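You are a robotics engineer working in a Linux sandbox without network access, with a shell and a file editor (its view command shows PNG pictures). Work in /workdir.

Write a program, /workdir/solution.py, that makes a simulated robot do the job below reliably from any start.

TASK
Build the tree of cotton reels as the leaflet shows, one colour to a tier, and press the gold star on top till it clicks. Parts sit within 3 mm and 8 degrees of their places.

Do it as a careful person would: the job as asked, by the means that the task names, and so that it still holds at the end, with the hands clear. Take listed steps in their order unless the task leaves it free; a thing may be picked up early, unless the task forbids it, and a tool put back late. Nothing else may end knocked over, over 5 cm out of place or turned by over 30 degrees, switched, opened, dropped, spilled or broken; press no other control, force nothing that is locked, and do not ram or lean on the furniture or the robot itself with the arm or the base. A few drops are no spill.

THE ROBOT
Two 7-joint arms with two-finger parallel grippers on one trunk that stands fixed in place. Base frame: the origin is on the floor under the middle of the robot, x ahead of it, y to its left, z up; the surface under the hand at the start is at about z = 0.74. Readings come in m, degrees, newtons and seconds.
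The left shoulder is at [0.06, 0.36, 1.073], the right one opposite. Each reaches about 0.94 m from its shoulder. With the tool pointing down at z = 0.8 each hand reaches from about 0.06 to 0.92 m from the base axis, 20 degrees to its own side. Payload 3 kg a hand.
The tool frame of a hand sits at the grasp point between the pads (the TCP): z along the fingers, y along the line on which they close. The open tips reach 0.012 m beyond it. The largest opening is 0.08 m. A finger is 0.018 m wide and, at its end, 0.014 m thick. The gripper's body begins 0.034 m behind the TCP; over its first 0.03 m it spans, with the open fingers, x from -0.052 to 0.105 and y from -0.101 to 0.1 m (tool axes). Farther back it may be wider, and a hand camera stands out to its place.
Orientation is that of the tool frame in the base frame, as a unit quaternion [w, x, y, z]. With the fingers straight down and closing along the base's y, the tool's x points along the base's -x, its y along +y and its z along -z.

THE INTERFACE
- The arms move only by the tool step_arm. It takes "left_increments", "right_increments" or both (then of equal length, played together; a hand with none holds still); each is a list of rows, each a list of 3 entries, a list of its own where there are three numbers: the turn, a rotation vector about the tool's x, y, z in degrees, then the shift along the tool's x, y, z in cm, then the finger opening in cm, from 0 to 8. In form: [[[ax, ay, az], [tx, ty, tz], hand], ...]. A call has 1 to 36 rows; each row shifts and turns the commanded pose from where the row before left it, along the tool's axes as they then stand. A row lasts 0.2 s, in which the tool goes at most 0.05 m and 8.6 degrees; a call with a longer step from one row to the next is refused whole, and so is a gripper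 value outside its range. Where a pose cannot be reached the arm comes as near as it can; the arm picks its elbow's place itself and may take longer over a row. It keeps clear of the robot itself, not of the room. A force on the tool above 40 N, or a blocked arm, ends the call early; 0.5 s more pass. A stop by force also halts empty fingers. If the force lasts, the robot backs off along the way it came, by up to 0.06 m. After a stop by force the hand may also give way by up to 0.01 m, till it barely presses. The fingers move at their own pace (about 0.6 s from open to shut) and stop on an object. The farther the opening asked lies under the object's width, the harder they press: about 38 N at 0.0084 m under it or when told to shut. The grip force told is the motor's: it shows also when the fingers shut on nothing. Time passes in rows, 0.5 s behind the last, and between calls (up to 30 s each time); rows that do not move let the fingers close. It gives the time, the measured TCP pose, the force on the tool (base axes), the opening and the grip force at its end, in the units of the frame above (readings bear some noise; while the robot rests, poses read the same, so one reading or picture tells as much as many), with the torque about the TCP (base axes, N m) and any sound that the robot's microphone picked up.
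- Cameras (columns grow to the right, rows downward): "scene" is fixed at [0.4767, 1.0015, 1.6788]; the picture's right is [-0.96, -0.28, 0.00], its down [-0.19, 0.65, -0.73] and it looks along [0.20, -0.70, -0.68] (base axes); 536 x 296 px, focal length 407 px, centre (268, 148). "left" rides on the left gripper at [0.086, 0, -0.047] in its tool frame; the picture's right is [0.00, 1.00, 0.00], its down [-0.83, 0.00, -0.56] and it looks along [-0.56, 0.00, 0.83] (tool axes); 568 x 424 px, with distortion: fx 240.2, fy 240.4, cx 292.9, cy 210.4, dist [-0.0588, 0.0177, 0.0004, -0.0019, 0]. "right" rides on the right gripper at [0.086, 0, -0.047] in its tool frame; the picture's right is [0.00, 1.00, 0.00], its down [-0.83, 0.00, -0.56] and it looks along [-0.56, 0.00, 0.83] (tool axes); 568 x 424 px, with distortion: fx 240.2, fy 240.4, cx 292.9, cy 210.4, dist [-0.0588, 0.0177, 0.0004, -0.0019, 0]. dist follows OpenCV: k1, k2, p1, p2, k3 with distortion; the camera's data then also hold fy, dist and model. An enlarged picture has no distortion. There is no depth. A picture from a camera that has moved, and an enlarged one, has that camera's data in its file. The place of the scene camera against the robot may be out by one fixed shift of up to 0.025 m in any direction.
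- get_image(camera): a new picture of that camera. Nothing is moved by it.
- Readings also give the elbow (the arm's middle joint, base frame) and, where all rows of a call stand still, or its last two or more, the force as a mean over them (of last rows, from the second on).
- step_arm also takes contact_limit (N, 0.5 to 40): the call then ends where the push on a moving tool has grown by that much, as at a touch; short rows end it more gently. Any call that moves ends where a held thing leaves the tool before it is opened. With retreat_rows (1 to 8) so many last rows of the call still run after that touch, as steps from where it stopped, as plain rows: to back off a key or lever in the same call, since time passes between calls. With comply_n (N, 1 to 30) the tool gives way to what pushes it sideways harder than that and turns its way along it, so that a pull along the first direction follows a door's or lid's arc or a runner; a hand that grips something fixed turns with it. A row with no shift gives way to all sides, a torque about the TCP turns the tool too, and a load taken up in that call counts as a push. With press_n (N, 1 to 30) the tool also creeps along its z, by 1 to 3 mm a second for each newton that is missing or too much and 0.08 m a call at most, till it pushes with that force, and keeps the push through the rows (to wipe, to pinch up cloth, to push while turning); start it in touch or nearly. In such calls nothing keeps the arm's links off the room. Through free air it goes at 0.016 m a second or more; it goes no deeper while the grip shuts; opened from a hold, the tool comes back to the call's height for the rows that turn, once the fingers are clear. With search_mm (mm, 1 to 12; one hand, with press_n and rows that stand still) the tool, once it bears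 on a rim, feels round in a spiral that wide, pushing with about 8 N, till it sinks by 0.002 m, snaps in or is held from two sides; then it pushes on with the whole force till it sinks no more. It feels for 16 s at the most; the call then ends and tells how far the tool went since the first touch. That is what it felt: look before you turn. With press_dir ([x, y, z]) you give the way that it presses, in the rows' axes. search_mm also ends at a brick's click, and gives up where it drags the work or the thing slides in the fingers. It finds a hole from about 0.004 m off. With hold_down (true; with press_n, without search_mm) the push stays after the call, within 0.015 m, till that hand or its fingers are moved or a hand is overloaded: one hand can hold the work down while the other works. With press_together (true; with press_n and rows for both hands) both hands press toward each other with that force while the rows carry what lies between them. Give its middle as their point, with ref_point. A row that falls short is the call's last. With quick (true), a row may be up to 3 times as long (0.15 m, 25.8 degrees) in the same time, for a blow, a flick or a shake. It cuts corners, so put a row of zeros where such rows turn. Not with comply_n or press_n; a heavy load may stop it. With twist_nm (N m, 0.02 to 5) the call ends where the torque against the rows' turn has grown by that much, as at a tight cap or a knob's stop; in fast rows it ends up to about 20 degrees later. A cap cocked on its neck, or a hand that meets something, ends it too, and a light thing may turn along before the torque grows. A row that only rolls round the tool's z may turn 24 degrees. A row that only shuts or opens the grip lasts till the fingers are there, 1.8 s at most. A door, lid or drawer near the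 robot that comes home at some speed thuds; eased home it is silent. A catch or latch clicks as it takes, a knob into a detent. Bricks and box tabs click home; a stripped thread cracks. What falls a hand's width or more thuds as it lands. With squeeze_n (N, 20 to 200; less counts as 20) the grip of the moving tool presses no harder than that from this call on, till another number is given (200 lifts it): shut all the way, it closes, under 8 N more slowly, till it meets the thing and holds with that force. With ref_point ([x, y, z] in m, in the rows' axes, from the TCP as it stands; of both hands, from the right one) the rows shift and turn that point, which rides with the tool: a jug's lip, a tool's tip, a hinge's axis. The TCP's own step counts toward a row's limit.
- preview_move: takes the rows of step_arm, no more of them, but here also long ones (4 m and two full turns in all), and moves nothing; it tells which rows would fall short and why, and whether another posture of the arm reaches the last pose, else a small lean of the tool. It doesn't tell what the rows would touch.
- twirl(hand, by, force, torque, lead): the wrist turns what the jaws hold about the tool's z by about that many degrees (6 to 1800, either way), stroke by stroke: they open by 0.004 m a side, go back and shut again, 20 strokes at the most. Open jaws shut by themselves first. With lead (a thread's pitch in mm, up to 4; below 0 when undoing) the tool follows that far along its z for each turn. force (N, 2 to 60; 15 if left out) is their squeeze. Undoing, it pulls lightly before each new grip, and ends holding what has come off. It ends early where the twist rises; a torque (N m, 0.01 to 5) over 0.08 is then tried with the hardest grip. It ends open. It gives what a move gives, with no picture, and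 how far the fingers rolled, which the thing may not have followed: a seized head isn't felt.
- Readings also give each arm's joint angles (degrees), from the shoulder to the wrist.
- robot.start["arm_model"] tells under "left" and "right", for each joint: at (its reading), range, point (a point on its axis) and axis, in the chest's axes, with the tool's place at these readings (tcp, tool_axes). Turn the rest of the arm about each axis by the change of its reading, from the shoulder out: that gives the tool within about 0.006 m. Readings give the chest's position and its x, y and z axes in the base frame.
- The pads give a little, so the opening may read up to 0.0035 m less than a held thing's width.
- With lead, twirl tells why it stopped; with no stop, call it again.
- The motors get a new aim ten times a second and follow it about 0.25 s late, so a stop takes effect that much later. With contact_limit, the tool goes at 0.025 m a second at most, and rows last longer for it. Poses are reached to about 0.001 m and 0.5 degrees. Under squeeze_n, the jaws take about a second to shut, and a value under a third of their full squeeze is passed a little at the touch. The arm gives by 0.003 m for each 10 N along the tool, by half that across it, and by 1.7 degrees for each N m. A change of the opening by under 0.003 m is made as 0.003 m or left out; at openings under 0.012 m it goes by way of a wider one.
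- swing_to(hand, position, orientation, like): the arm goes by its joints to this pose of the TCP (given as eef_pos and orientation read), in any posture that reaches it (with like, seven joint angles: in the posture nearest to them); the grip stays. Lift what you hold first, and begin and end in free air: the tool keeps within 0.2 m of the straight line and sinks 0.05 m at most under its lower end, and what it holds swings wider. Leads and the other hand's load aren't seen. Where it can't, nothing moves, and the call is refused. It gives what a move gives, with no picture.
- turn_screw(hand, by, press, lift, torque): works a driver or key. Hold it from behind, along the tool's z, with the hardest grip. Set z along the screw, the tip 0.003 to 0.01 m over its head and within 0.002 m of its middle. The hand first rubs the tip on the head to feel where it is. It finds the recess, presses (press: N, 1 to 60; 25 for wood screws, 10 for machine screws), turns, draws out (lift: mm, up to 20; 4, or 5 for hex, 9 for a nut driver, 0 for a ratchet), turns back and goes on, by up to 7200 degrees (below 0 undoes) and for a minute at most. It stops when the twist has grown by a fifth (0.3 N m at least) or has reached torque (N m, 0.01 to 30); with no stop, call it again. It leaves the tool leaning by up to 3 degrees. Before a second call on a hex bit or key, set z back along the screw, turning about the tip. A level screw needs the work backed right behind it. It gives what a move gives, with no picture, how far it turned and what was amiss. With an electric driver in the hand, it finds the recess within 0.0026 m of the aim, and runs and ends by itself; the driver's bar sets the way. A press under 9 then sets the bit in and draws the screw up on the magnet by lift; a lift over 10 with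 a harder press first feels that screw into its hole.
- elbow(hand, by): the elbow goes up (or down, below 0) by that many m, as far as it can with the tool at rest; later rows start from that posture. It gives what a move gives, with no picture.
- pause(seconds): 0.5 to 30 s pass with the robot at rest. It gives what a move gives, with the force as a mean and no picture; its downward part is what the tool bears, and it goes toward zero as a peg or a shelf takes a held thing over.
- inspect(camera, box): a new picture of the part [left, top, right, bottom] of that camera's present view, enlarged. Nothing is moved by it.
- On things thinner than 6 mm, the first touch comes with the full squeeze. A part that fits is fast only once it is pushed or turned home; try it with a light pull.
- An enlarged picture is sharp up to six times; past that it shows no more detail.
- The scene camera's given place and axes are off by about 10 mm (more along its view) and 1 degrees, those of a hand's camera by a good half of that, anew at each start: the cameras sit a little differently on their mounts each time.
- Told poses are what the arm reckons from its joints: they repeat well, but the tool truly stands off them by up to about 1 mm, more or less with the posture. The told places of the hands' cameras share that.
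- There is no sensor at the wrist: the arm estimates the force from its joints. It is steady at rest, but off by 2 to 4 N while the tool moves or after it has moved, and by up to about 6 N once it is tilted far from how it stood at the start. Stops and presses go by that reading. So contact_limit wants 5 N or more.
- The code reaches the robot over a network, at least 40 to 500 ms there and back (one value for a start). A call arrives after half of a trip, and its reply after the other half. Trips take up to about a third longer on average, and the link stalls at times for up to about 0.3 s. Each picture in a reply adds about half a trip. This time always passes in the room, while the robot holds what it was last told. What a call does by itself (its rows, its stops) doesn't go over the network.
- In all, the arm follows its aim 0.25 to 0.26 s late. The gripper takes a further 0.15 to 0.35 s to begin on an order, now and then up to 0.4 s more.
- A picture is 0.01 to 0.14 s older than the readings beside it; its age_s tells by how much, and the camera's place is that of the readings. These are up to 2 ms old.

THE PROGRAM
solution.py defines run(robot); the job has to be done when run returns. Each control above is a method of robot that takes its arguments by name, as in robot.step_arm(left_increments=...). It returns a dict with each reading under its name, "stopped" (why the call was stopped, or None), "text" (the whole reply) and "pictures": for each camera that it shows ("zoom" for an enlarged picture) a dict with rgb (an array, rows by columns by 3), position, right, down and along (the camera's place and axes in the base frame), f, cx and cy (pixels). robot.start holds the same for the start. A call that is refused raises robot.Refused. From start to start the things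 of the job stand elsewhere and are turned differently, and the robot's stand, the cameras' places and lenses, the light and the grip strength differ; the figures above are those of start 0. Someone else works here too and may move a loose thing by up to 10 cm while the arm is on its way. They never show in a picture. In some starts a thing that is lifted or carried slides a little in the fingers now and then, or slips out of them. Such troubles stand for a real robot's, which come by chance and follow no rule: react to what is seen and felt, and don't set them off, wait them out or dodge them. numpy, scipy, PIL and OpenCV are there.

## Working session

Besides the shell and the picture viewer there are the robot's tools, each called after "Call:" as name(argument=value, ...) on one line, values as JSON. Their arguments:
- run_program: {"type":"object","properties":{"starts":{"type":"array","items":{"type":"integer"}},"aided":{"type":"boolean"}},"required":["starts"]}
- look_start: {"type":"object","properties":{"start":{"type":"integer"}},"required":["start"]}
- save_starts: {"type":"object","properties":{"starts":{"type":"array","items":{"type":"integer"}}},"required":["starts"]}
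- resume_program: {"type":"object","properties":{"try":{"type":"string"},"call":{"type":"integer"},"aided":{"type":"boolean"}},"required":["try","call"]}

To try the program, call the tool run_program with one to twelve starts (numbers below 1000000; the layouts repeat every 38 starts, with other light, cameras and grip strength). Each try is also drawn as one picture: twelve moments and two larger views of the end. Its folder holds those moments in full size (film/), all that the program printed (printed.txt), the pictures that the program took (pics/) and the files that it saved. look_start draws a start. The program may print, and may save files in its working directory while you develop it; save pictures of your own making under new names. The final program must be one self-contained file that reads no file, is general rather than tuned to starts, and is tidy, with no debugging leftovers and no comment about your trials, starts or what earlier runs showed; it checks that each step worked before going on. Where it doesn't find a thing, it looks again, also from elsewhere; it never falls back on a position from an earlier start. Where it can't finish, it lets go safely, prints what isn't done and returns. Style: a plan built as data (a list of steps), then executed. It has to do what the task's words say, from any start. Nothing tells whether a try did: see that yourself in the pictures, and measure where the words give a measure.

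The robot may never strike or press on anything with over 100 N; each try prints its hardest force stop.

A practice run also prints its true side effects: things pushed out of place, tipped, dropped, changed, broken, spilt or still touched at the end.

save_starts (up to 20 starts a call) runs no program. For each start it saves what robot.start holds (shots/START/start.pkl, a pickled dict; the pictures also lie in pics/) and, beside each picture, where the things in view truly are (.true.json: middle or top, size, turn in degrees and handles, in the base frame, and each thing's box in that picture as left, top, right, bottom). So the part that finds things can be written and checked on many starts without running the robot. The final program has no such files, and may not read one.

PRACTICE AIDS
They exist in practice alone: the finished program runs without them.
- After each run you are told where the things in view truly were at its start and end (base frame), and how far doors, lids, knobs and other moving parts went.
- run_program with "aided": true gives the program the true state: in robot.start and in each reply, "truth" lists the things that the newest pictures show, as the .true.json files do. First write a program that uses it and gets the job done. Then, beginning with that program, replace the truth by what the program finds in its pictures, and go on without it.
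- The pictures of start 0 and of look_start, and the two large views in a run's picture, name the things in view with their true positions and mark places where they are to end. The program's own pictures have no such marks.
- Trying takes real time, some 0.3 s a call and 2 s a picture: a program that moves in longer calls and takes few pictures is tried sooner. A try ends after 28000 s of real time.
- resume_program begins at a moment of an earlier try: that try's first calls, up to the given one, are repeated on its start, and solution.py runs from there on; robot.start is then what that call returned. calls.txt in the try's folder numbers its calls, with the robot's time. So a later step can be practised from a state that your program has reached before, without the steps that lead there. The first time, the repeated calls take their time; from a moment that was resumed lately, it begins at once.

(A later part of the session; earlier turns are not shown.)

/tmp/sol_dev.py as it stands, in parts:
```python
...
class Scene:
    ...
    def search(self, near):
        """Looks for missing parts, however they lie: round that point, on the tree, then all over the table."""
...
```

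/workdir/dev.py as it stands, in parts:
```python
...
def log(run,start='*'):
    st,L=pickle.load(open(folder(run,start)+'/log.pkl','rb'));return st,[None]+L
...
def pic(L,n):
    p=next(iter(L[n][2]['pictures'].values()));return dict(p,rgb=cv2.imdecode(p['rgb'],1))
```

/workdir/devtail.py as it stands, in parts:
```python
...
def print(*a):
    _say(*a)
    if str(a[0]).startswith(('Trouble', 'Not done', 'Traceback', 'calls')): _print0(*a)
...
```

```bash
cd /workdir && f=runs/017_start14/trace.txt; n=$(grep -n "Trouble" $f | head -1 | cut -d: -f1); sed -n "$((n-75)),$((n+20))p" $f | grep -v "follow_disc(<[bl]\|inspect"| cut -c1-200
```

```text
 follow_disc(<small tier [0.7455 0.1196 0.86  ] y-1.8 l0.0>) = True Fit([0.7455 0.1196 0.8599] y-1.8 l0.1 s0.90) [0.1s]
 has_gone <white reel [0.7626 0.0878 0.868 ] y-76.5 l0.0> False 0.91
 has_gone <white reel [0.7645 0.1502 0.868 ] y-66.5 l0.0> False 0.82
 has_gone <white reel [0.7095 0.1207 0.868 ] y2.5 l0.0> False 0.99
Done: see that the small tier has all its reels
   #606 t875.5 l rows 3  -> [0.7397, 0.1225, 1.0203] F[-2.6, 0.8, -0.4] w0.0416 q[18, 51, 2, 47, -2, 98, 1] 
 follow_disc(<small tier [0.7457 0.1194 0.86  ] y-1.7 l0.0>) = True Fit([0.7457 0.1194 0.8598] y-1.7 l0.0 s0.86) [0.1s]
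 follow_disc(<small tier [0.7457 0.1193 0.86  ] y-1.7 l0.0>) = True Fit([0.7457 0.1193 0.8598] y-1.7 l0.0 s0.88) [0.1s]
   #609 t879.0 l rows 5  -> [0.7473, 0.1206, 0.9566] F[0.1, 0.8, -0.5] w0.0296 q[18, 38, 2, 79, -2, 62, 1] 
   #610 t879.8 l rows 1  -> [0.7461, 0.1195, 0.9567] F[0.8, 0.5, -0.6] w0.0296 q[18, 38, 2, 80, -2, 62, 1] 
   #611 t880.9 l rows 3  -> [0.746, 0.1196, 0.9568] F[1.0, 0.7, -0.6] w0.0296 q[18, 38, 2, 80, -2, 62, 1] 
   #612 t882.7 l rows 6 {'contact_limit': 10.0} -> [0.7463, 0.1195, 0.9308] F[-0.8, 1.0, 0.0] w0.0296 q[18, 40, 2, 81, -2, 59, 1] 
   #613 t884.3 l rows 2  -> [0.7461, 0.1193, 0.9308] F[-1.2, 0.9, 0.0] w0.0084 q[18, 40, 2, 81, -2, 59, 2] 
   #614 t885.1 l rows 1  -> [0.7461, 0.1193, 0.9308] F[-0.6, 1.6, -0.3] w0.0084 q[18, 40, 2, 81, -2, 59, 2] 
   #615 t885.9 l rows 1  -> [0.7462, 0.1193, 0.9308] F[-0.7, 1.4, -0.3] w0.0086 q[18, 40, 2, 81, -2, 59, 2] 
   #616 t887.3 l rows 2  -> [0.7462, 0.1193, 0.9308] F[-0.6, 1.8, -0.4] w0.0187 q[18, 40, 2, 81, -2, 59, 2] 
   #617 t888.1 l rows 1  -> [0.7465, 0.1195, 0.9544] F[0.2, -0.2, -1.1] w0.0187 q[18, 38, 2, 80, -2, 62, 2] 
   #618 t889.7 l rows 5  -> [0.7381, 0.1204, 1.0186] F[-0.8, 1.3, -1.3] w0.0187 q[18, 50, 2, 48, -2, 97, 1] 
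 follow_disc(<small tier [0.7455 0.1196 0.86  ] y-1.6 l0.0>) = True Fit([0.7455 0.1196 0.86  ] y-1.6 l0.0 s0.91) [0.1s]
 follow_disc(<small tier [0.7455 0.1196 0.86  ] y-1.6 l0.0>) = True Fit([0.7455 0.1196 0.86  ] y-1.6 l0.0 s0.89) [0.1s]
   #621 t893.2 l rows 5  -> [0.7451, 0.119, 0.9552] F[-0.1, 0.1, 0.4] w0.0296 q[18, 38, 2, 80, -2, 62, 1] 
   #622 t895.0 l rows 6 {'contact_limit': 10.0} -> [0.7456, 0.1186, 0.9295] F[-0.2, 1.2, 0.1] w0.0296 q[18, 40, 2, 81, -2, 59, 1] 
   #623 t896.4 l rows 2  -> [0.7456, 0.1187, 0.9295] F[0.1, 1.4, 0.1] w0.0086 q[18, 40, 2, 81, -2, 59, 1] 
   #624 t897.2 l rows 1  -> [0.7455, 0.1187, 0.9295] F[-1.0, 1.8, 0.5] w0.0086 q[18, 40, 2, 81, -2, 59, 2] 
   #625 t898.0 l rows 1  -> [0.7456, 0.1188, 0.9295] F[-1.0, 1.7, 0.5] w0.0086 q[18, 40, 2, 81, -2, 59, 2] 
   #626 t899.2 l rows 2  -> [0.7455, 0.1188, 0.9295] F[-1.0, 1.5, 0.5] w0.0187 q[18, 40, 2, 81, -2, 59, 2] 
   #627 t900.0 l rows 1  -> [0.7455, 0.1195, 0.9547] F[-0.7, -0.5, -1.8] w0.0187 q[18, 38, 2, 80, -2, 62, 2] 
   #628 t901.6 l rows 5  -> [0.7376, 0.1205, 1.0188] F[-1.5, 0.1, -0.6] w0.0187 q[18, 50, 2, 48, -2, 97, 1] 
 follow_disc(<small tier [0.7456 0.119  0.86  ] y-1.8 l0.0>) = True Fit([0.7456 0.119  0.8598] y-1.8 l0.0 s0.89) [0.1s]
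 follow_disc(<small tier [0.7456 0.119  0.86  ] y-1.8 l0.0>) = True Fit([0.7456 0.119  0.8598] y-1.8 l0.0 s0.90) [0.1s]
   #631 t905.3 l rows 5  -> [0.7461, 0.1184, 0.9552] F[-1.4, 1.0, 0.2] w0.0296 q[18, 39, 3, 79, -2, 62, 1] 
   #632 t906.1 l rows 1  -> [0.745, 0.1189, 0.9556] F[-1.3, 1.0, 0.1] w0.0296 q[18, 38, 3, 80, -2, 62, 1] 
   #633 t907.9 l rows 6 {'contact_limit': 10.0} -> [0.7451, 0.1185, 0.9295] F[-0.2, 0.0, -0.2] w0.0296 q[18, 40, 2, 81, -2, 59, 1] 
   #634 t909.2 l rows 2  -> [0.7451, 0.1186, 0.9296] F[-0.1, 0.2, -0.1] w0.0086 q[18, 40, 2, 81, -2, 59, 1] 
   #635 t910.0 l rows 1  -> [0.7451, 0.1187, 0.9296] F[-0.6, 1.3, 0.3] w0.0086 q[18, 40, 2, 81, -2, 59, 2] 
   #636 t910.8 l rows 1  -> [0.7451, 0.1188, 0.9296] F[-0.9, 1.0, 0.3] w0.0086 q[18, 40, 2, 81, -2, 59, 2] 
   #637 t912.0 l rows 2  -> [0.7451, 0.1188, 0.9296] F[-0.8, 0.9, 0.3] w0.0187 q[18, 40, 2, 81, -2, 59, 2] 
   #638 t912.8 l rows 1  -> [0.7449, 0.1193, 0.9549] F[-2.0, -0.5, -1.3] w0.0187 q[18, 38, 2, 80, -2, 62, 2] 
   #639 t914.6 l rows 5  -> [0.7374, 0.1206, 1.0193] F[-1.5, 0.5, -0.4] w0.0187 q[18, 50, 3, 48, -2, 97, 1] 
 follow_disc(<small tier [0.7456 0.1189 0.86  ] y-1.8 l0.0>) = True Fit([0.7456 0.1189 0.8597] y-1.8 l0.0 s0.89) [0.1s]
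 follow_disc(<small tier [0.7456 0.1189 0.86  ] y-1.8 l0.0>) = True Fit([0.7456 0.1189 0.8598] y-1.8 l0.0 s0.90) [0.1s]
   #642 t918.0 l rows 5  -> [0.7458, 0.1183, 0.9549] F[-1.3, 0.5, -0.3] w0.0296 q[17, 39, 3, 79, -2, 62, 1] 
   #643 t919.8 l rows 6 {'contact_limit': 10.0} -> [0.7455, 0.1181, 0.9291] F[-1.2, -0.2, 0.2] w0.0296 q[17, 40, 3, 81, -2, 59, 1] 
   #644 t921.1 l rows 2  -> [0.7455, 0.1183, 0.9293] F[-0.7, 0.7, 0.6] w0.0084 q[17, 40, 3, 81, -2, 59, 1] 
   #645 t921.9 l rows 1  -> [0.7456, 0.1184, 0.9293] F[-0.5, 0.5, 0.1] w0.0086 q[18, 40, 2, 81, -2, 59, 3] 
   #646 t922.7 l rows 1  -> [0.7456, 0.1184, 0.9293] F[-0.6, 0.3, 0.1] w0.0086 q[18, 40, 2, 81, -2, 59, 3] 
   #647 t924.1 l rows 2  -> [0.7456, 0.1184, 0.9292] F[-0.8, 0.1, 0.1] w0.0187 q[18, 40, 2, 81, -2, 59, 3] 
   #648 t924.9 l rows 1  -> [0.7456, 0.1186, 0.9545] F[-0.3, -0.1, -1.4] w0.0187 q[18, 38, 2, 80, -2, 62, 3] 
   #649 t926.7 l rows 5  -> [0.7378, 0.1203, 1.0187] F[-0.8, -0.5, -0.3] w0.0187 q[18, 50, 3, 48, -2, 97, 1] 
 follow_disc(<small tier [0.7454 0.1189 0.86  ] y-1.6 l0.0>) = True Fit([0.7454 0.1189 0.8598] y-1.6 l0.0 s0.90) [0.1s]
 follow_disc(<small tier [0.7455 0.1189 0.86  ] y-1.6 l0.0>) = True Fit([0.7455 0.1189 0.8598] y-1.6 l0.0 s0.90) [0.1s]
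   #652 t930.2 l rows 5  -> [0.7453, 0.118, 0.9552] F[-0.9, -0.1, 0.3] w0.0296 q[17, 38, 3, 80, -2, 62, 1] 
   #653 t931.0 l rows 1  -> [0.7457, 0.1192, 0.9552] F[-1.1, -0.6, 0.5] w0.0296 q[17, 38, 3, 80, -2, 62, 1] 
   #654 t932.8 l rows 6 {'contact_limit': 10.0} -> [0.7457, 0.1189, 0.9295] F[0.2, 0.5, -0.2] w0.0296 q[17, 40, 3, 81, -2, 59, 1] 
   #655 t934.2 l rows 2  -> [0.7457, 0.119, 0.9297] F[0.4, 0.8, 0.2] w0.0086 q[17, 40, 3, 81, -2, 59, 1] 
   #656 t935.0 l rows 1  -> [0.7457, 0.1191, 0.9297] F[0.5, 1.1, 0.4] w0.0086 q[17, 40, 3, 81, -2, 59, 2] 
   #657 t935.8 l rows 1  -> [0.7457, 0.1191, 0.93] F[0.8, 0.8, 0.5] w0.0086 q[17, 40, 3, 81, -2, 59, 2] 
   #658 t937.1 l rows 2  -> [0.7457, 0.1191, 0.9302] F[0.6, 0.9, 0.4] w0.0187 q[17, 40, 3, 81, -2, 59, 2] 
   #659 t938.0 l rows 1  -> [0.7458, 0.1193, 0.9554] F[-1.0, 0.0, 0.0] w0.0187 q[17, 38, 3, 80, -2, 62, 2] 
Trouble: the small tier does not line up with the base
   #660 t938.7 l rows 1  -> [0.7457, 0.1192, 0.956] F[-1.6, -0.1, 0.5] w0.0187 q[17, 38, 3, 80, -2, 62, 2] 
   #661 t940.1 l rows 2  -> [0.7457, 0.1192, 0.9561] F[-1.6, -0.1, 0.5] w0.0288 q[17, 38, 3, 80, -2, 62, 2] 
   #662 t940.9 l rows 1  -> [0.7457, 0.1192, 0.956] F[-1.7, -0.1, 0.6] w0.0288 q[17, 38, 3, 80, -2, 62, 2] 
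   #663 t942.6 l rows 5  -> [0.7376, 0.1199, 1.0193] F[-2.2, 0.8, -0.9] w0.0288 q[18, 50, 3, 48, -2, 97, 1] 
 follow_disc(<small tier [0.7455 0.1193 0.86  ] y-2.5 l0.0>) = True Fit([0.7455 0.1193 0.8597] y-2.5 l0.0 s0.90) [0.1s]
 follow_disc(<small tier [0.7455 0.1192 0.86  ] y-2.5 l0.0>) = True Fit([0.7455 0.1192 0.8596] y-2.5 l0.0 s0.91) [0.1s]
   #666 t945.5 l rows 3  -> [0.7377, 0.1202, 1.0193] F[-2.1, 0.9, -1.0] w0.0288 q[18, 50, 3, 47, -2, 97, 1] 
 follow_disc(<small tier [0.7454 0.1193 0.86  ] y-2.6 l0.0>) = True Fit([0.7454 0.1193 0.8598] y-2.6 l0.0 s0.88) [0.1s]
 follow_disc(<small tier [0.7454 0.1193 0.86  ] y-2.6 l0.0>) = True Fit([0.7454 0.1193 0.8598] y-2.6 l0.0 s0.90) [0.1s]
   #669 t948.8 l rows 5  -> [0.7451, 0.1185, 0.9563] F[-1.4, 0.7, 0.7] w0.0288 q[17, 38, 3, 80, -2, 62, 1] 
   #670 t949.6 l rows 1  -> [0.7455, 0.1192, 0.9561] F[-1.5, 0.7, 0.4] w0.0288 q[17, 38, 3, 80, -2, 62, 1] 
   #671 t951.4 l rows 6 {'contact_limit': 10.0} -> [0.7459, 0.119, 0.9298] F[-1.6, 0.6, 1.3] w0.0288 q[17, 40, 3, 81, -3, 59, 1] 
   #672 t953.0 l rows 2  -> [0.7459, 0.1189, 0.9299] F[-1.4, 0.2, 1.4] w0.0086 q[17, 40, 3, 81, -2, 59, 1] 
   #673 t953.8 l rows 1  -> [0.7459, 0.1191, 0.9299] F[-1.5, 0.3, 0.2] w0.0086 q[17, 40, 3, 81, -2, 59, 3] 
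```

```bash
cd /workdir && grep -n "choose_carry(small" runs/017_start*/trace.txt | cut -c1-260; grep -h "check_grip.*tier" runs/017_start*/trace.txt | cut -c1-200; python3 - <<'E'
from dev import *
st,L=log(17,23)
ims=[cv2.resize(pic(L,n)['rgb'][...,::-1],None,fx=1,fy=1) for n in (426,429,442)]
h=max(i.shape[0] for i in ims)
print([i.shape for i in ims])
im=np.hstack([cv2.copyMakeBorder(i,0,h-i.shape[0],0,4,0) for i in ims])
im=(255*(im/255.)**0.7).astype(np.uint8)
cv2.imwrite('v/a.png',cv2.resize(im,None,fx=1500/im.shape[1],fy=1500/im.shape[1],interpolation=cv2.INTER_AREA))
E
```

```text
runs/017_start14/trace.txt:582: choose_carry(small tier Goal([0.7459 0.1193 0.86  ] y-0.3 l0.0)) = Carry(6.90 right <small tier [ 0.8628 -0.0382  0.7397] y13.9 l0.0> St([ 0.8628 -0.0382  0.7827] y45.0 t28.0) w0.020 o0.038 -> Goal([0.7459 0.1193 0.86  ] y-0.3 l
runs/017_start15/trace.txt:618: choose_carry(small tier Goal([0.7438 0.1208 0.8605] y-0.0 l0.0)) = Carry(4.07 right <small tier [ 0.8571 -0.0366  0.7403] y-1.5 l0.0> St([ 0.857  -0.0366  0.7833] y45.0 t28.0) w0.020 o0.038 -> Goal([0.7438 0.1208 0.8605] y-0.0 l
runs/017_start16/trace.txt:557: choose_carry(small tier Goal([0.7441 0.1222 0.86  ] y0.3 l0.0)) = Carry(7.84 right <small tier [ 0.8652 -0.0344  0.7396] y20.3 l0.0> St([ 0.8652 -0.0344  0.7826] y15.0 t28.0) w0.020 o0.038 -> Goal([0.7441 0.1222 0.86  ] y0.3 l0.
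runs/017_start17/trace.txt:652: choose_carry(small tier Goal([0.744  0.1197 0.8596] y-1.0 l0.0)) = Carry(-0.12 right <small tier [ 0.8827 -0.0354  0.7394] y17.1 l0.0> St([ 0.8732 -0.0409  0.7863] y30.0 t38.0) w0.020 o0.038 -> Goal([ 0.8316 -0.0556  0.7394] y17
runs/017_start17/trace.txt:672: choose_carry(small tier Goal([0.744  0.1197 0.8596] y-1.0 l0.0)) = Carry(4.51 right <small tier [ 0.8325 -0.0556  0.7394] y17.5 l0.0> St([ 0.8325 -0.0556  0.7824] y45.0 t15.0) w0.020 o0.038 -> Goal([ 0.83   -0.09    0.7396] y-1.
runs/017_start17/trace.txt:694: choose_carry(small tier Goal([0.744  0.1197 0.8596] y-1.0 l0.0)) = Carry(1.95 right <small tier [ 0.8313 -0.0895  0.7393] y-1.6 l0.0> St([ 0.8313 -0.0895  0.7823] y15.0 t15.0) w0.020 o0.038 -> Goal([0.744  0.1197 0.8596] y-1.0 l
runs/017_start18/trace.txt:548: choose_carry(small tier Goal([0.7431 0.1219 0.8594] y-0.5 l0.0)) = Carry(7.41 right <small tier [ 0.8647 -0.0349  0.739 ] y19.8 l0.0> St([ 0.8647 -0.0349  0.787 ] y15.0 t28.0) w0.020 o0.038 -> Goal([0.7431 0.1219 0.8594] y-0.5 l
runs/017_start19/trace.txt:526: choose_carry(small tier Goal([0.7434 0.1223 0.8595] y-0.1 l0.0)) = Carry(4.58 right <small tier [ 0.8646 -0.0437  0.7391] y7.8 l0.0> St([ 0.8646 -0.0437  0.7821] y45.0 t28.0) w0.020 o0.038 -> Goal([0.7434 0.1223 0.8595] y-0.1 l0
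runs/017_start21/trace.txt:555: choose_carry(small tier Goal([0.7445 0.1202 0.8592] y-0.1 l0.0)) = Carry(-0.28 right <small tier [ 0.8807 -0.032   0.739 ] y8.3 l0.0> St([ 0.8732 -0.0394  0.7872] y45.0 t33.0) w0.020 o0.038 -> Goal([ 0.825  -0.0542  0.739 ] y8.3
runs/017_start21/trace.txt:574: choose_carry(small tier Goal([0.7445 0.1202 0.8592] y-0.1 l0.0)) = Carry(3.10 right <small tier [ 0.8245 -0.055   0.7389] y8.4 l0.0> St([ 0.8245 -0.055   0.7819] y45.0 t22.0) w0.020 o0.038 -> Goal([0.7445 0.1202 0.8592] y-0.1 l0
runs/017_start21/trace.txt:608: choose_carry(small tier Goal([0.7448 0.1203 0.8592] y-0.1 l0.0)) = Carry(3.39 right <small tier [ 0.8241 -0.0559  0.7389] y10.8 l0.0> St([ 0.8241 -0.0559  0.7819] y45.0 t22.0) w0.020 o0.038 -> Goal([0.7448 0.1203 0.8592] y-0.1 l
runs/017_start23/trace.txt:512: choose_carry(small tier Goal([0.7438 0.1216 0.8601] y-0.7 l0.0)) = Carry(7.92 right <small tier [ 0.8651 -0.035   0.7397] y19.9 l0.0> St([ 0.8651 -0.035   0.7827] y15.0 t28.0) w0.020 o0.038 -> Goal([0.7438 0.1216 0.8601] y-0.7 l
runs/017_start24/trace.txt:536: choose_carry(small tier Goal([0.7433 0.1208 0.8595] y0.9 l0.0)) = Carry(4.64 right <small tier [ 0.8526 -0.038   0.7392] y-6.3 l0.0> St([ 0.8526 -0.038   0.7822] y45.0 t28.0) w0.020 o0.038 -> Goal([0.7433 0.1208 0.8595] y0.9 l0.
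runs/017_start25/trace.txt:603: choose_carry(small tier Goal([0.7431 0.1222 0.8608] y0.0 l0.0)) = Carry(-0.46 right <small tier [ 0.8894 -0.0365  0.7405] y18.0 l0.0> St([ 0.8803 -0.0418  0.7886] y30.0 t33.0) w0.020 o0.038 -> Goal([ 0.8335 -0.0583  0.7405] y18.
runs/017_start25/trace.txt:623: choose_carry(small tier Goal([0.7431 0.1222 0.8608] y0.0 l0.0)) = Carry(4.73 right <small tier [ 0.8348 -0.0586  0.7406] y18.8 l0.0> St([ 0.8348 -0.0586  0.7836] y45.0 t15.0) w0.020 o0.038 -> Goal([ 0.67   -0.11    0.7408] y0.0 
runs/017_start25/trace.txt:646: choose_carry(small tier Goal([0.7431 0.1222 0.8608] y0.0 l0.0)) = Carry(0.14 left <small tier [ 0.6714 -0.109   0.7405] y-0.1 l0.0> St([ 0.6714 -0.109   0.7835] y-30.0 t0.0) w0.020 o0.038 -> Goal([0.7431 0.1222 0.8608] y0.0 l0.0
runs/017_start26/trace.txt:529: choose_carry(small tier Goal([0.7429 0.1196 0.8605] y-0.1 l0.0)) = Carry(8.24 right <small tier [ 0.8647 -0.0365  0.7401] y20.0 l0.0> St([ 0.8647 -0.0365  0.7881] y30.0 t28.0) w0.020 o0.038 -> Goal([0.7429 0.1196 0.8605] y-0.1 l
runs/017_start51/trace.txt:536: choose_carry(small tier Goal([0.7448 0.1225 0.8598] y0.4 l0.0)) = Carry(-0.75 right <small tier [ 0.8785 -0.0364  0.7392] y4.2 l0.1> St([ 0.8697 -0.0415  0.7886] y30.0 t28.0) w0.020 o0.038 -> Goal([ 0.8227 -0.0585  0.7392] y4.2 
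runs/017_start51/trace.txt:555: choose_carry(small tier Goal([0.7448 0.1225 0.8598] y0.4 l0.0)) = Carry(2.40 right <small tier [ 0.8242 -0.0575  0.7397] y3.6 l0.1> St([ 0.8242 -0.0575  0.7827] y30.0 t15.0) w0.020 o0.038 -> Goal([0.7448 0.1225 0.8598] y0.4 l0.0
 check_grip(left) = None scores [0.87, 0.9] held <large tier [ 0.0056 -0.0008  0.043 ] y159.4 l171.9> [0.4s]
 check_grip(right) = None scores [0.59, 0.57, 0.6, 0.1, 0.44, 0.48, 0.4, 0.32, 0.54, 0.54, 0.36, 0.12, 0.56, 0.46, 0.13, 0.07] held <small tier [0.0202 0.0007 0.0387] y-145.2 l152.3> [1.7s]
 check_grip(left) = None scores [0.69, 0.75] held <large tier [ 0.0109 -0.0002  0.0415] y161.1 l165.0> [0.3s]
 check_grip(right) = None scores [0.74, 0.72] held <small tier [0.0206 0.001  0.0376] y-129.5 l152.1> [0.2s]
 check_grip(left) = None scores [0.78, 0.82] held <large tier [ 0.0003 -0.0007  0.0432] y165.1 l179.8> [0.3s]
 check_grip(right) = None scores [0.68, 0.71] held <small tier [0.0212 0.0007 0.0385] y174.4 l152.0> [0.3s]
 check_grip(left) = None scores [0.78, 0.81] held <large tier [ 0.0061 -0.0006  0.0422] y168.0 l171.9> [0.3s]
 check_grip(right) = None scores [0.69, 0.71] held <small tier [0.0116 0.0001 0.0428] y-151.8 l164.8> [0.3s]
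 check_grip(right) = None scores [0.61, 0.67, 0.65, 0.1, 0.56, 0.66, 0.56, 0.53, 0.64, 0.72] held <small tier [ 0.0112 -0.0004  0.0414] y-163.0 l165.1> [1.5s]
 check_grip(left) = None scores [0.86, 0.84] held <large tier [0.006  0.0002 0.0415] y161.6 l171.9> [0.4s]
 check_grip(right) = None scores [0.7, 0.72] held <small tier [0.0215 0.001  0.0421] y174.6 l152.2> [0.2s]
 check_grip(left) = None scores [0.84, 0.9] held <large tier [0.0064 0.0004 0.0418] y159.4 l171.8> [0.3s]
 check_grip(right) = None scores [0.61, 0.59, 0.63, 0.06, 0.56, 0.53, 0.53, 0.14, 0.19, 0.64, 0.13, 0.02, 0.2, 0.32, 0.23, 0.05] held <small tier [0.0186 0.0002 0.0368] y-139.6 l152.2> [1.8s]
 check_grip(left) = None scores [0.72, 0.74] held <large tier [ 0.0123 -0.0003  0.0426] y157.5 l164.6> [0.5s]
 check_grip(right) = None scores [0.76, 0.75] held <small tier [0.0157 0.0004 0.039 ] y-143.9 l158.1> [0.3s]
 check_grip(left) = None scores [0.8, 0.84] held <large tier [0.0059 0.0003 0.0418] y168.0 l172.2> [0.3s]
 check_grip(right) = None scores [0.56, 0.63, 0.59, 0.02, 0.6, 0.58, 0.55, 0.54, 0.62, 0.66, 0.17, 0.05, 0.58, 0.63, 0.13, 0.08] held <small tier [0.0207 0.001  0.0396] y174.9 l151.6> [1.5s]
 check_grip(right) = None scores [0.52, 0.56, 0.56, 0.08, 0.5, 0.5, 0.46, 0.44, 0.57, 0.58, 0.09, 0.08, 0.59, 0.6, 0.12, 0.09] held <small tier [0.0224 0.0007 0.0402] y173.9 l148.1> [1.8s]
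 check_grip(left) = None scores [0.72, 0.79] held <large tier [0.0059 0.0003 0.0427] y163.2 l171.9> [0.3s]
 check_grip(right) = None scores [0.49, 0.58, 0.55, 0.05, 0.43, 0.49, 0.42, 0.47, 0.55, 0.56, 0.13, 0.11, 0.51, 0.57, 0.09, 0.08] held <small tier [ 0.0203 -0.0001  0.0393] y-125.1 l152.5> [1.6s]
 check_grip(right) = None scores [0.5, 0.55, 0.54, 0.05, 0.48, 0.44, 0.44, 0.47, 0.54, 0.39, 0.14, 0.1, 0.55, 0.54, 0.09, 0.08] held <small tier [0.0202 0.0001 0.0396] y-124.8 l152.7> [2.0s]
 check_grip(left) = None scores [0.89, 0.9] held <large tier [0.0057 0.0004 0.0405] y160.1 l172.1> [0.3s]
 check_grip(right) = None scores [0.59, 0.62, 0.57, 0.08, 0.55, 0.63, 0.59, 0.64, 0.63, 0.64, 0.1, 0.6, 0.6, 0.62, 0.14, 0.1] held <small tier [ 0.0114 -0.0004  0.041 ] y-152.9 l165.1> [2.0s]
 check_grip(left) = None scores [0.84, 0.83] held <small tier [-0.      0.0005  0.0438] y149.7 l179.9> [0.3s]
 check_grip(left) = None scores [0.8, 0.83] held <large tier [0.0049 0.     0.0431] y165.2 l171.8> [0.3s]
 check_grip(right) = None scores [0.7, 0.64] held <small tier [0.0235 0.0001 0.0423] y-168.2 l152.1> [0.3s]
 check_grip(left) = None scores [0.76, 0.8] held <large tier [ 0.0052 -0.      0.0409] y165.0 l172.2> [0.4s]
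 check_grip(right) = None scores [0.77, 0.78] held <small tier [0.0114 0.0001 0.0401] y-152.6 l165.1> [0.3s]
[(421, 568, 3), (421, 568, 3), (421, 568, 3)]
```

View /workdir/v/a.png

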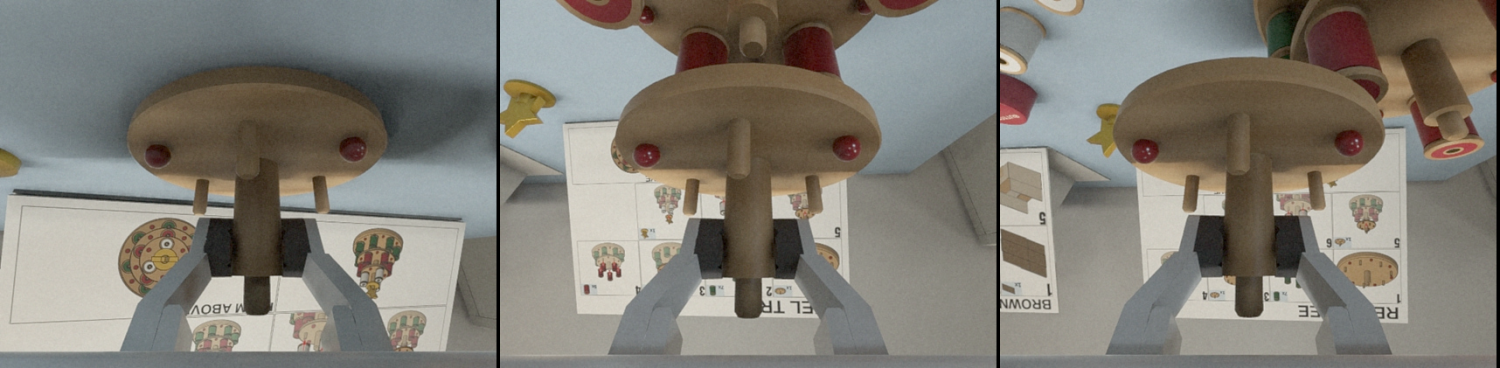

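```bash
cd /workdir && cat runs/01[3-7]_*/printed.txt runs/017*/trace.txt | grep -h "check_grip" | python3 -c "
import sys,re,numpy as np
rows=[]
for l in sys.stdin:
    m=re.search(r'scores (\[.*?\]) held <([a-z ]+) (\[.*?\]) y\S+ l(\S+)>',l)
    if not m: continue
    s=eval(m[1]); rows.append((s[0]/max(max(s[1:]),1e-3),s[0],max(s[1:]),m[2],m[3],m[4]))
rows.sort();print(len(rows))
for r in rows[:32]: print('%.2f %.2f %.2f %s %s %s'%r)
"; for s in 17 25; do f=runs/017_start$s/trace.txt; n=$(grep -n "left the tool" $f | head -1 | cut -d: -f1); sed -n "$((n-3)),$((n+7))p" $f | cut -c1-220; echo; done
```

```text
598
0.02 0.02 0.91 green reel [0.0043 0.0002 0.0328] 172.2
0.06 0.05 0.87 green reel [ 0.0042 -0.      0.0323] 172.1
0.07 0.06 0.90 red reel [-0.0003  0.0001  0.0477] 179.6
0.08 0.07 0.92 red reel [0.0003 0.0001 0.0484] 179.8
0.09 0.08 0.94 red reel [-0.0004 -0.      0.0317] 179.9
0.09 0.08 0.94 red reel [-0.0007  0.0005  0.0339] 179.9
0.11 0.10 0.90 red reel [-0.0001  0.0002  0.0319] 179.8
0.40 0.17 0.43 star [-0.0275 -0.0005  0.0356] 143.6
0.41 0.39 0.95 star [-0.0263 -0.003   0.0334] 142.6
0.64 0.44 0.69 red reel [-0.0005 -0.0227  0.0016] 87.6
0.69 0.54 0.78 star [-0.0064 -0.0006  0.0439] 170.0
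0.74 0.42 0.57 white reel [0.0113 0.0004 0.0166] 137.8
0.84 0.49 0.58 small tier [ 0.0203 -0.0001  0.0393] 152.5
0.85 0.61 0.72 small tier [ 0.0112 -0.0004  0.0414] 165.1
0.85 0.56 0.66 small tier [0.0207 0.001  0.0396] 151.6
0.86 0.78 0.91 green reel [ 0.0037 -0.0007  0.0319] 172.9
0.86 0.54 0.63 small tier [0.0169 0.0012 0.0455] 157.5
0.87 0.52 0.60 small tier [0.0224 0.0007 0.0402] 148.1
0.89 0.75 0.84 white reel [0.0075 0.0003 0.0313] 165.3
0.90 0.84 0.93 red reel [ 0.0036 -0.0001  0.0301] 172.4
0.91 0.78 0.86 green reel [ 0.0033 -0.0004  0.0317] 172.3
0.91 0.59 0.65 white reel [ 0.0063 -0.0001  0.0307] 167.0
0.91 0.50 0.55 small tier [0.0202 0.0001 0.0396] 152.7
0.91 0.72 0.79 large tier [0.0059 0.0003 0.0427] 171.9
0.92 0.77 0.84 star [0.0001 0.0001 0.0441] 179.8
0.92 0.69 0.75 large tier [ 0.0109 -0.0002  0.0415] 165.0
0.92 0.59 0.64 small tier [ 0.0114 -0.0004  0.041 ] 165.1
0.93 0.64 0.69 small tier [ 0.0185 -0.0003  0.0369] 152.3
0.93 0.84 0.90 large tier [0.0064 0.0004 0.0418] 171.8
0.93 0.86 0.92 red reel [0.0044 0.     0.0339] 172.4
0.94 0.72 0.77 white reel [ 0.0046 -0.0001  0.0332] 171.7
0.94 0.60 0.64 red reel [-0.0023  0.0212  0.001 ] 90.4
 look_at(left <red reel [ 0.6799 -0.0898  0.7394] y-0.8 l0.1>) = Fit([ 0.6794 -0.0902  0.7396] y-3.4 l0.1 s0.94)  [0.1s]
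 pick() = None <red reel [ 0.0001 -0.0003  0.0329] y138.9 l179.9> [0.4s]
 sight() = St([0.7894 0.0862 0.8835] y-45.0 t-0.0)  [0.1s]
   #329 t440.8 l rows 20  -> [0.696, -0.0634, 0.8341] F[-0.2, 0.8, 0.1] w0.0000 q[28, 57, 9, 66, -8, 57, -7] ['stopped in row 5 (left hand): the held thing left the tool; the commanded pose is now the measured one']
Trouble: the red reel has slipped out of the fingers
   #330 t441.6 l rows 1  -> [0.6962, -0.0631, 0.8341] F[-0.5, 0.2, 0.2] w0.0000 q[28, 57, 9, 66, -8, 57, -7] 
   #331 t442.9 l rows 2  -> [0.6961, -0.0632, 0.8341] F[-0.6, 0.4, 0.3] w0.0099 q[28, 57, 9, 66, -8, 57, -7] 
   #332 t443.8 l rows 1  -> [0.696, -0.0635, 0.8669] F[-1.2, 1.8, -0.6] w0.0099 q[28, 54, 9, 67, -8, 60, -7] 
   #333 t446.2 l rows 9  -> [0.7369, 0.1226, 0.9653] F[0.2, 2.0, -1.0] w0.0099 q[17, 50, 4, 57, -2, 89, 1] 
   #335 t0.0 inspect {'camera': 'left', 'box': [146, 47, 440, 330]}
 follow_disc(<large tier [0.7441 0.1193 0.8066] y-0.3 l0.0>) = True Fit([0.7441 0.1193 0.8065] y-0.3 l0.0 s0.97) [0.1s]

 look_at(left <green reel [0.6207 0.404  0.7401] y0.4 l0.1>) = Fit([0.6209 0.4046 0.7408] y0.3 l0.2 s0.96)  [0.1s]
 pick() = None <green reel [0.0008 0.0002 0.0319] y178.4 l179.6> [0.3s]
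 sight() = St([0.6987 0.0611 0.8499] y-15.0 t0.1)  [0.1s]
   #199 t323.2 l rows 28  -> [0.6525, 0.2633, 0.849] F[0.5, 1.2, 1.6] w0.0000 q[10, 27, 0, 116, 0, 36, 3] ['stopped in row 12 (left hand): the held thing left the tool; the commanded pose is now the measured one']
Trouble: the green reel has slipped out of the fingers
   #200 t324.2 l rows 1  -> [0.6525, 0.2634, 0.8489] F[-0.8, 1.5, 1.2] w0.0000 q[10, 27, 0, 116, 0, 36, 3] 
   #201 t325.5 l rows 2  -> [0.6525, 0.2634, 0.8489] F[-0.8, 1.7, 0.9] w0.0099 q[10, 27, 0, 116, 0, 36, 3] 
   #202 t326.5 l rows 1  -> [0.6521, 0.2636, 0.8672] F[-0.3, -1.0, -0.3] w0.0099 q[10, 25, 0, 117, 0, 38, 3] 
   #203 t328.7 l rows 7  -> [0.7367, 0.124, 0.8991] F[-0.2, 1.0, 0.8] w0.0099 q[17, 52, 4, 62, -3, 81, 1] 
   #205 t0.0 inspect {'camera': 'left', 'box': [145, 46, 439, 330]}
 follow_disc(<base [0.7451 0.1216 0.7408] y0.6 l0.0>) = True Fit([0.7451 0.1216 0.7402] y0.6 l0.1 s0.95) [0.1s]
```

```bash
cd /workdir && for s in 15 17 21 25; do echo "=== $s"; grep -n -B1 "^Trouble" runs/017_start$s/trace.txt | grep -v "^--" | cut -c1-130; grep -n "find_fallen.*= <\|confirm\|make_room\|turn_round" runs/017_start$s/trace.txt | cut -c1-170; done
```

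```text
=== 15
73-   #62 t100.8 l rows 17  -> [0.7512, 0.2853, 0.832] F[-1.3, 0.1, -0.2] w0.0000 q[0, 43, 7, 91, -6, 46, 32] ['stopped in row 5 (
74:Trouble: the green reel has slipped out of the fingers
348-   #286 t388.9 l rows 27  -> [0.8549, 0.2894, 0.8347] F[-0.9, 1.6, -0.5] w0.0000 q[5, 55, 0, 73, -2, 37, 4] ['stopped in row 4
349:Trouble: the large tier has slipped out of the fingers
=== 17
394-   #329 t440.8 l rows 20  -> [0.696, -0.0634, 0.8341] F[-0.2, 0.8, 0.1] w0.0000 q[28, 57, 9, 66, -8, 57, -7] ['stopped in row 
395:Trouble: the red reel has slipped out of the fingers
818-   #679 t969.2 r rows 28  -> [0.7744, -0.1381, 0.8213] F[0.8, 0.6, 2.0] w0.0000 q[24, 50, -8, 83, 9, 40, -4] ['stopped in row 
819:Trouble: the white reel has slipped out of the fingers
926-   #764 t1100.0 r rows 27  -> [0.7757, -0.0235, 0.9176] F[0.3, 0.6, 0.3] w0.0284 q[40, 46, -18, 82, 4, 35, 28] ['heard: thud',
927:Trouble: the right hand's move ended early: stopped in row 12 (right hand): the held thing left the tool; the commanded pose i
928-   #765 t1100.8 r rows 1  -> [0.7758, -0.0235, 0.9176] F[0.1, 0.8, 0.8] w0.0000 q[40, 46, -18, 82, 4, 35, 28] 
929:Trouble: the star has slipped out of the fingers
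407: find_fallen() = <red reel [ 0.6508 -0.1187  0.7519] y-9.1 l89.9> red reel 0.94 0.88 0.46 0.35 0.32 0.29 0.28 0.24 [3.0s]
410: confirm(<red reel [ 0.6499 -0.1172  0.7557] y-9.0 l90.0>) = True 0.92 [0.1s]
416: turn_round() = Carry(16.83 right <red reel [ 0.6499 -0.1172  0.7557] y-9.0 l90.0> St([ 0.6533 -0.0955  0.7587] y-9.0 t8.0) w0.044 o0.062 -> Goal([ 0.6356 -0.0356  0.
445: turn_round() = Carry(10.09 right <red reel [ 0.6356 -0.0356  0.7558] y135.0 l90.0> St([ 0.62   -0.02    0.7588] y45.0 t0.0) w0.044 o0.062 -> Goal([ 0.7356 -0.1156  0
471: turn_round() = Carry(10.16 right <red reel [ 0.7356 -0.1156  0.7558] y135.0 l90.0> St([ 0.72   -0.1     0.7588] y45.0 t0.0) w0.044 o0.062 -> Goal([ 0.7356 -0.1156  0
945: find_fallen() = <star [ 0.6532 -0.0629  0.7674] y-21.3 l108.9> star 0.82 0.80 0.76 0.76 0.70 0.67 0.64 0.61 [6.3s]
948: confirm(<star [ 0.653  -0.0635  0.7666] y-46.1 l108.2>) = True 0.83 [0.1s]
=== 21
383- look_at(left <red reel [ 0.6801 -0.0882  0.739 ] y-1.6 l0.1>) = Fit([ 0.6801 -0.0882  0.739 ] y-1.6 l0.1 s0.00)  [0.1s]
384:Trouble: the red reel is no longer where it was
585-   #482 t807.6 r rows 26  -> [0.8244, -0.0531, 0.853] F[2.0, 3.0, 2.6] w0.0000 q[11, 58, 15, 68, -4, 34, -25] ['stopped in row
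586:Trouble: the small tier has slipped out of the fingers
757-   #624 t1064.0 r rows 30  -> [0.8012, -0.115, 0.8494] F[1.5, 1.3, 0.2] w0.0000 q[8, 55, 16, 71, -17, 48, 11] ['stopped in row
758:Trouble: the white reel has slipped out of the fingers
=== 25
232-   #199 t323.2 l rows 28  -> [0.6525, 0.2633, 0.849] F[0.5, 1.2, 1.6] w0.0000 q[10, 27, 0, 116, 0, 36, 3] ['stopped in row 12 
233:Trouble: the green reel has slipped out of the fingers
735-   #606 t988.7 l rows 26  -> [0.6958, -0.0192, 0.8712] F[-0.4, 1.2, 1.8] w0.0161 q[34, 48, -5, 77, 4, 56, 76] ['stopped in row
736:Trouble: the left hand's move ended early: stopped in row 6 (left hand): the held thing left the tool; the commanded pose is n
737-   #607 t989.7 l rows 1  -> [0.6959, -0.0191, 0.871] F[0.5, 2.4, 1.1] w0.0000 q[34, 48, -5, 77, 4, 56, 76] 
738:Trouble: the white reel has slipped out of the fingers
244: find_fallen() = <green reel [0.5845 0.2899 0.7508] y85.4 l89.7> green reel 0.85 0.84 0.40 0.39 0.35 0.33 0.31 0.29 [2.2s]
247: confirm(<green reel [0.5833 0.2895 0.7577] y90.5 l90.9>) = True 0.57 [0.1s]
751: find_fallen() = <white reel [ 0.748  -0.0097  0.7513] y-75.0 l89.7> white reel 0.91 0.84 0.82 0.59 0.44 0.39 0.37 0.35 [3.5s]
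754: confirm(<white reel [ 0.7457 -0.0086  0.7574] y-77.9 l90.5>) = True 0.85 [0.1s]
760: turn_round() = Carry(10.96 right <white reel [ 0.7457 -0.0086  0.7574] y-77.9 l90.5> St([ 0.7244 -0.0139  0.7602] y103.8 t15.0) w0.044 o0.062 -> Goal([ 0.658 -0.13  
```

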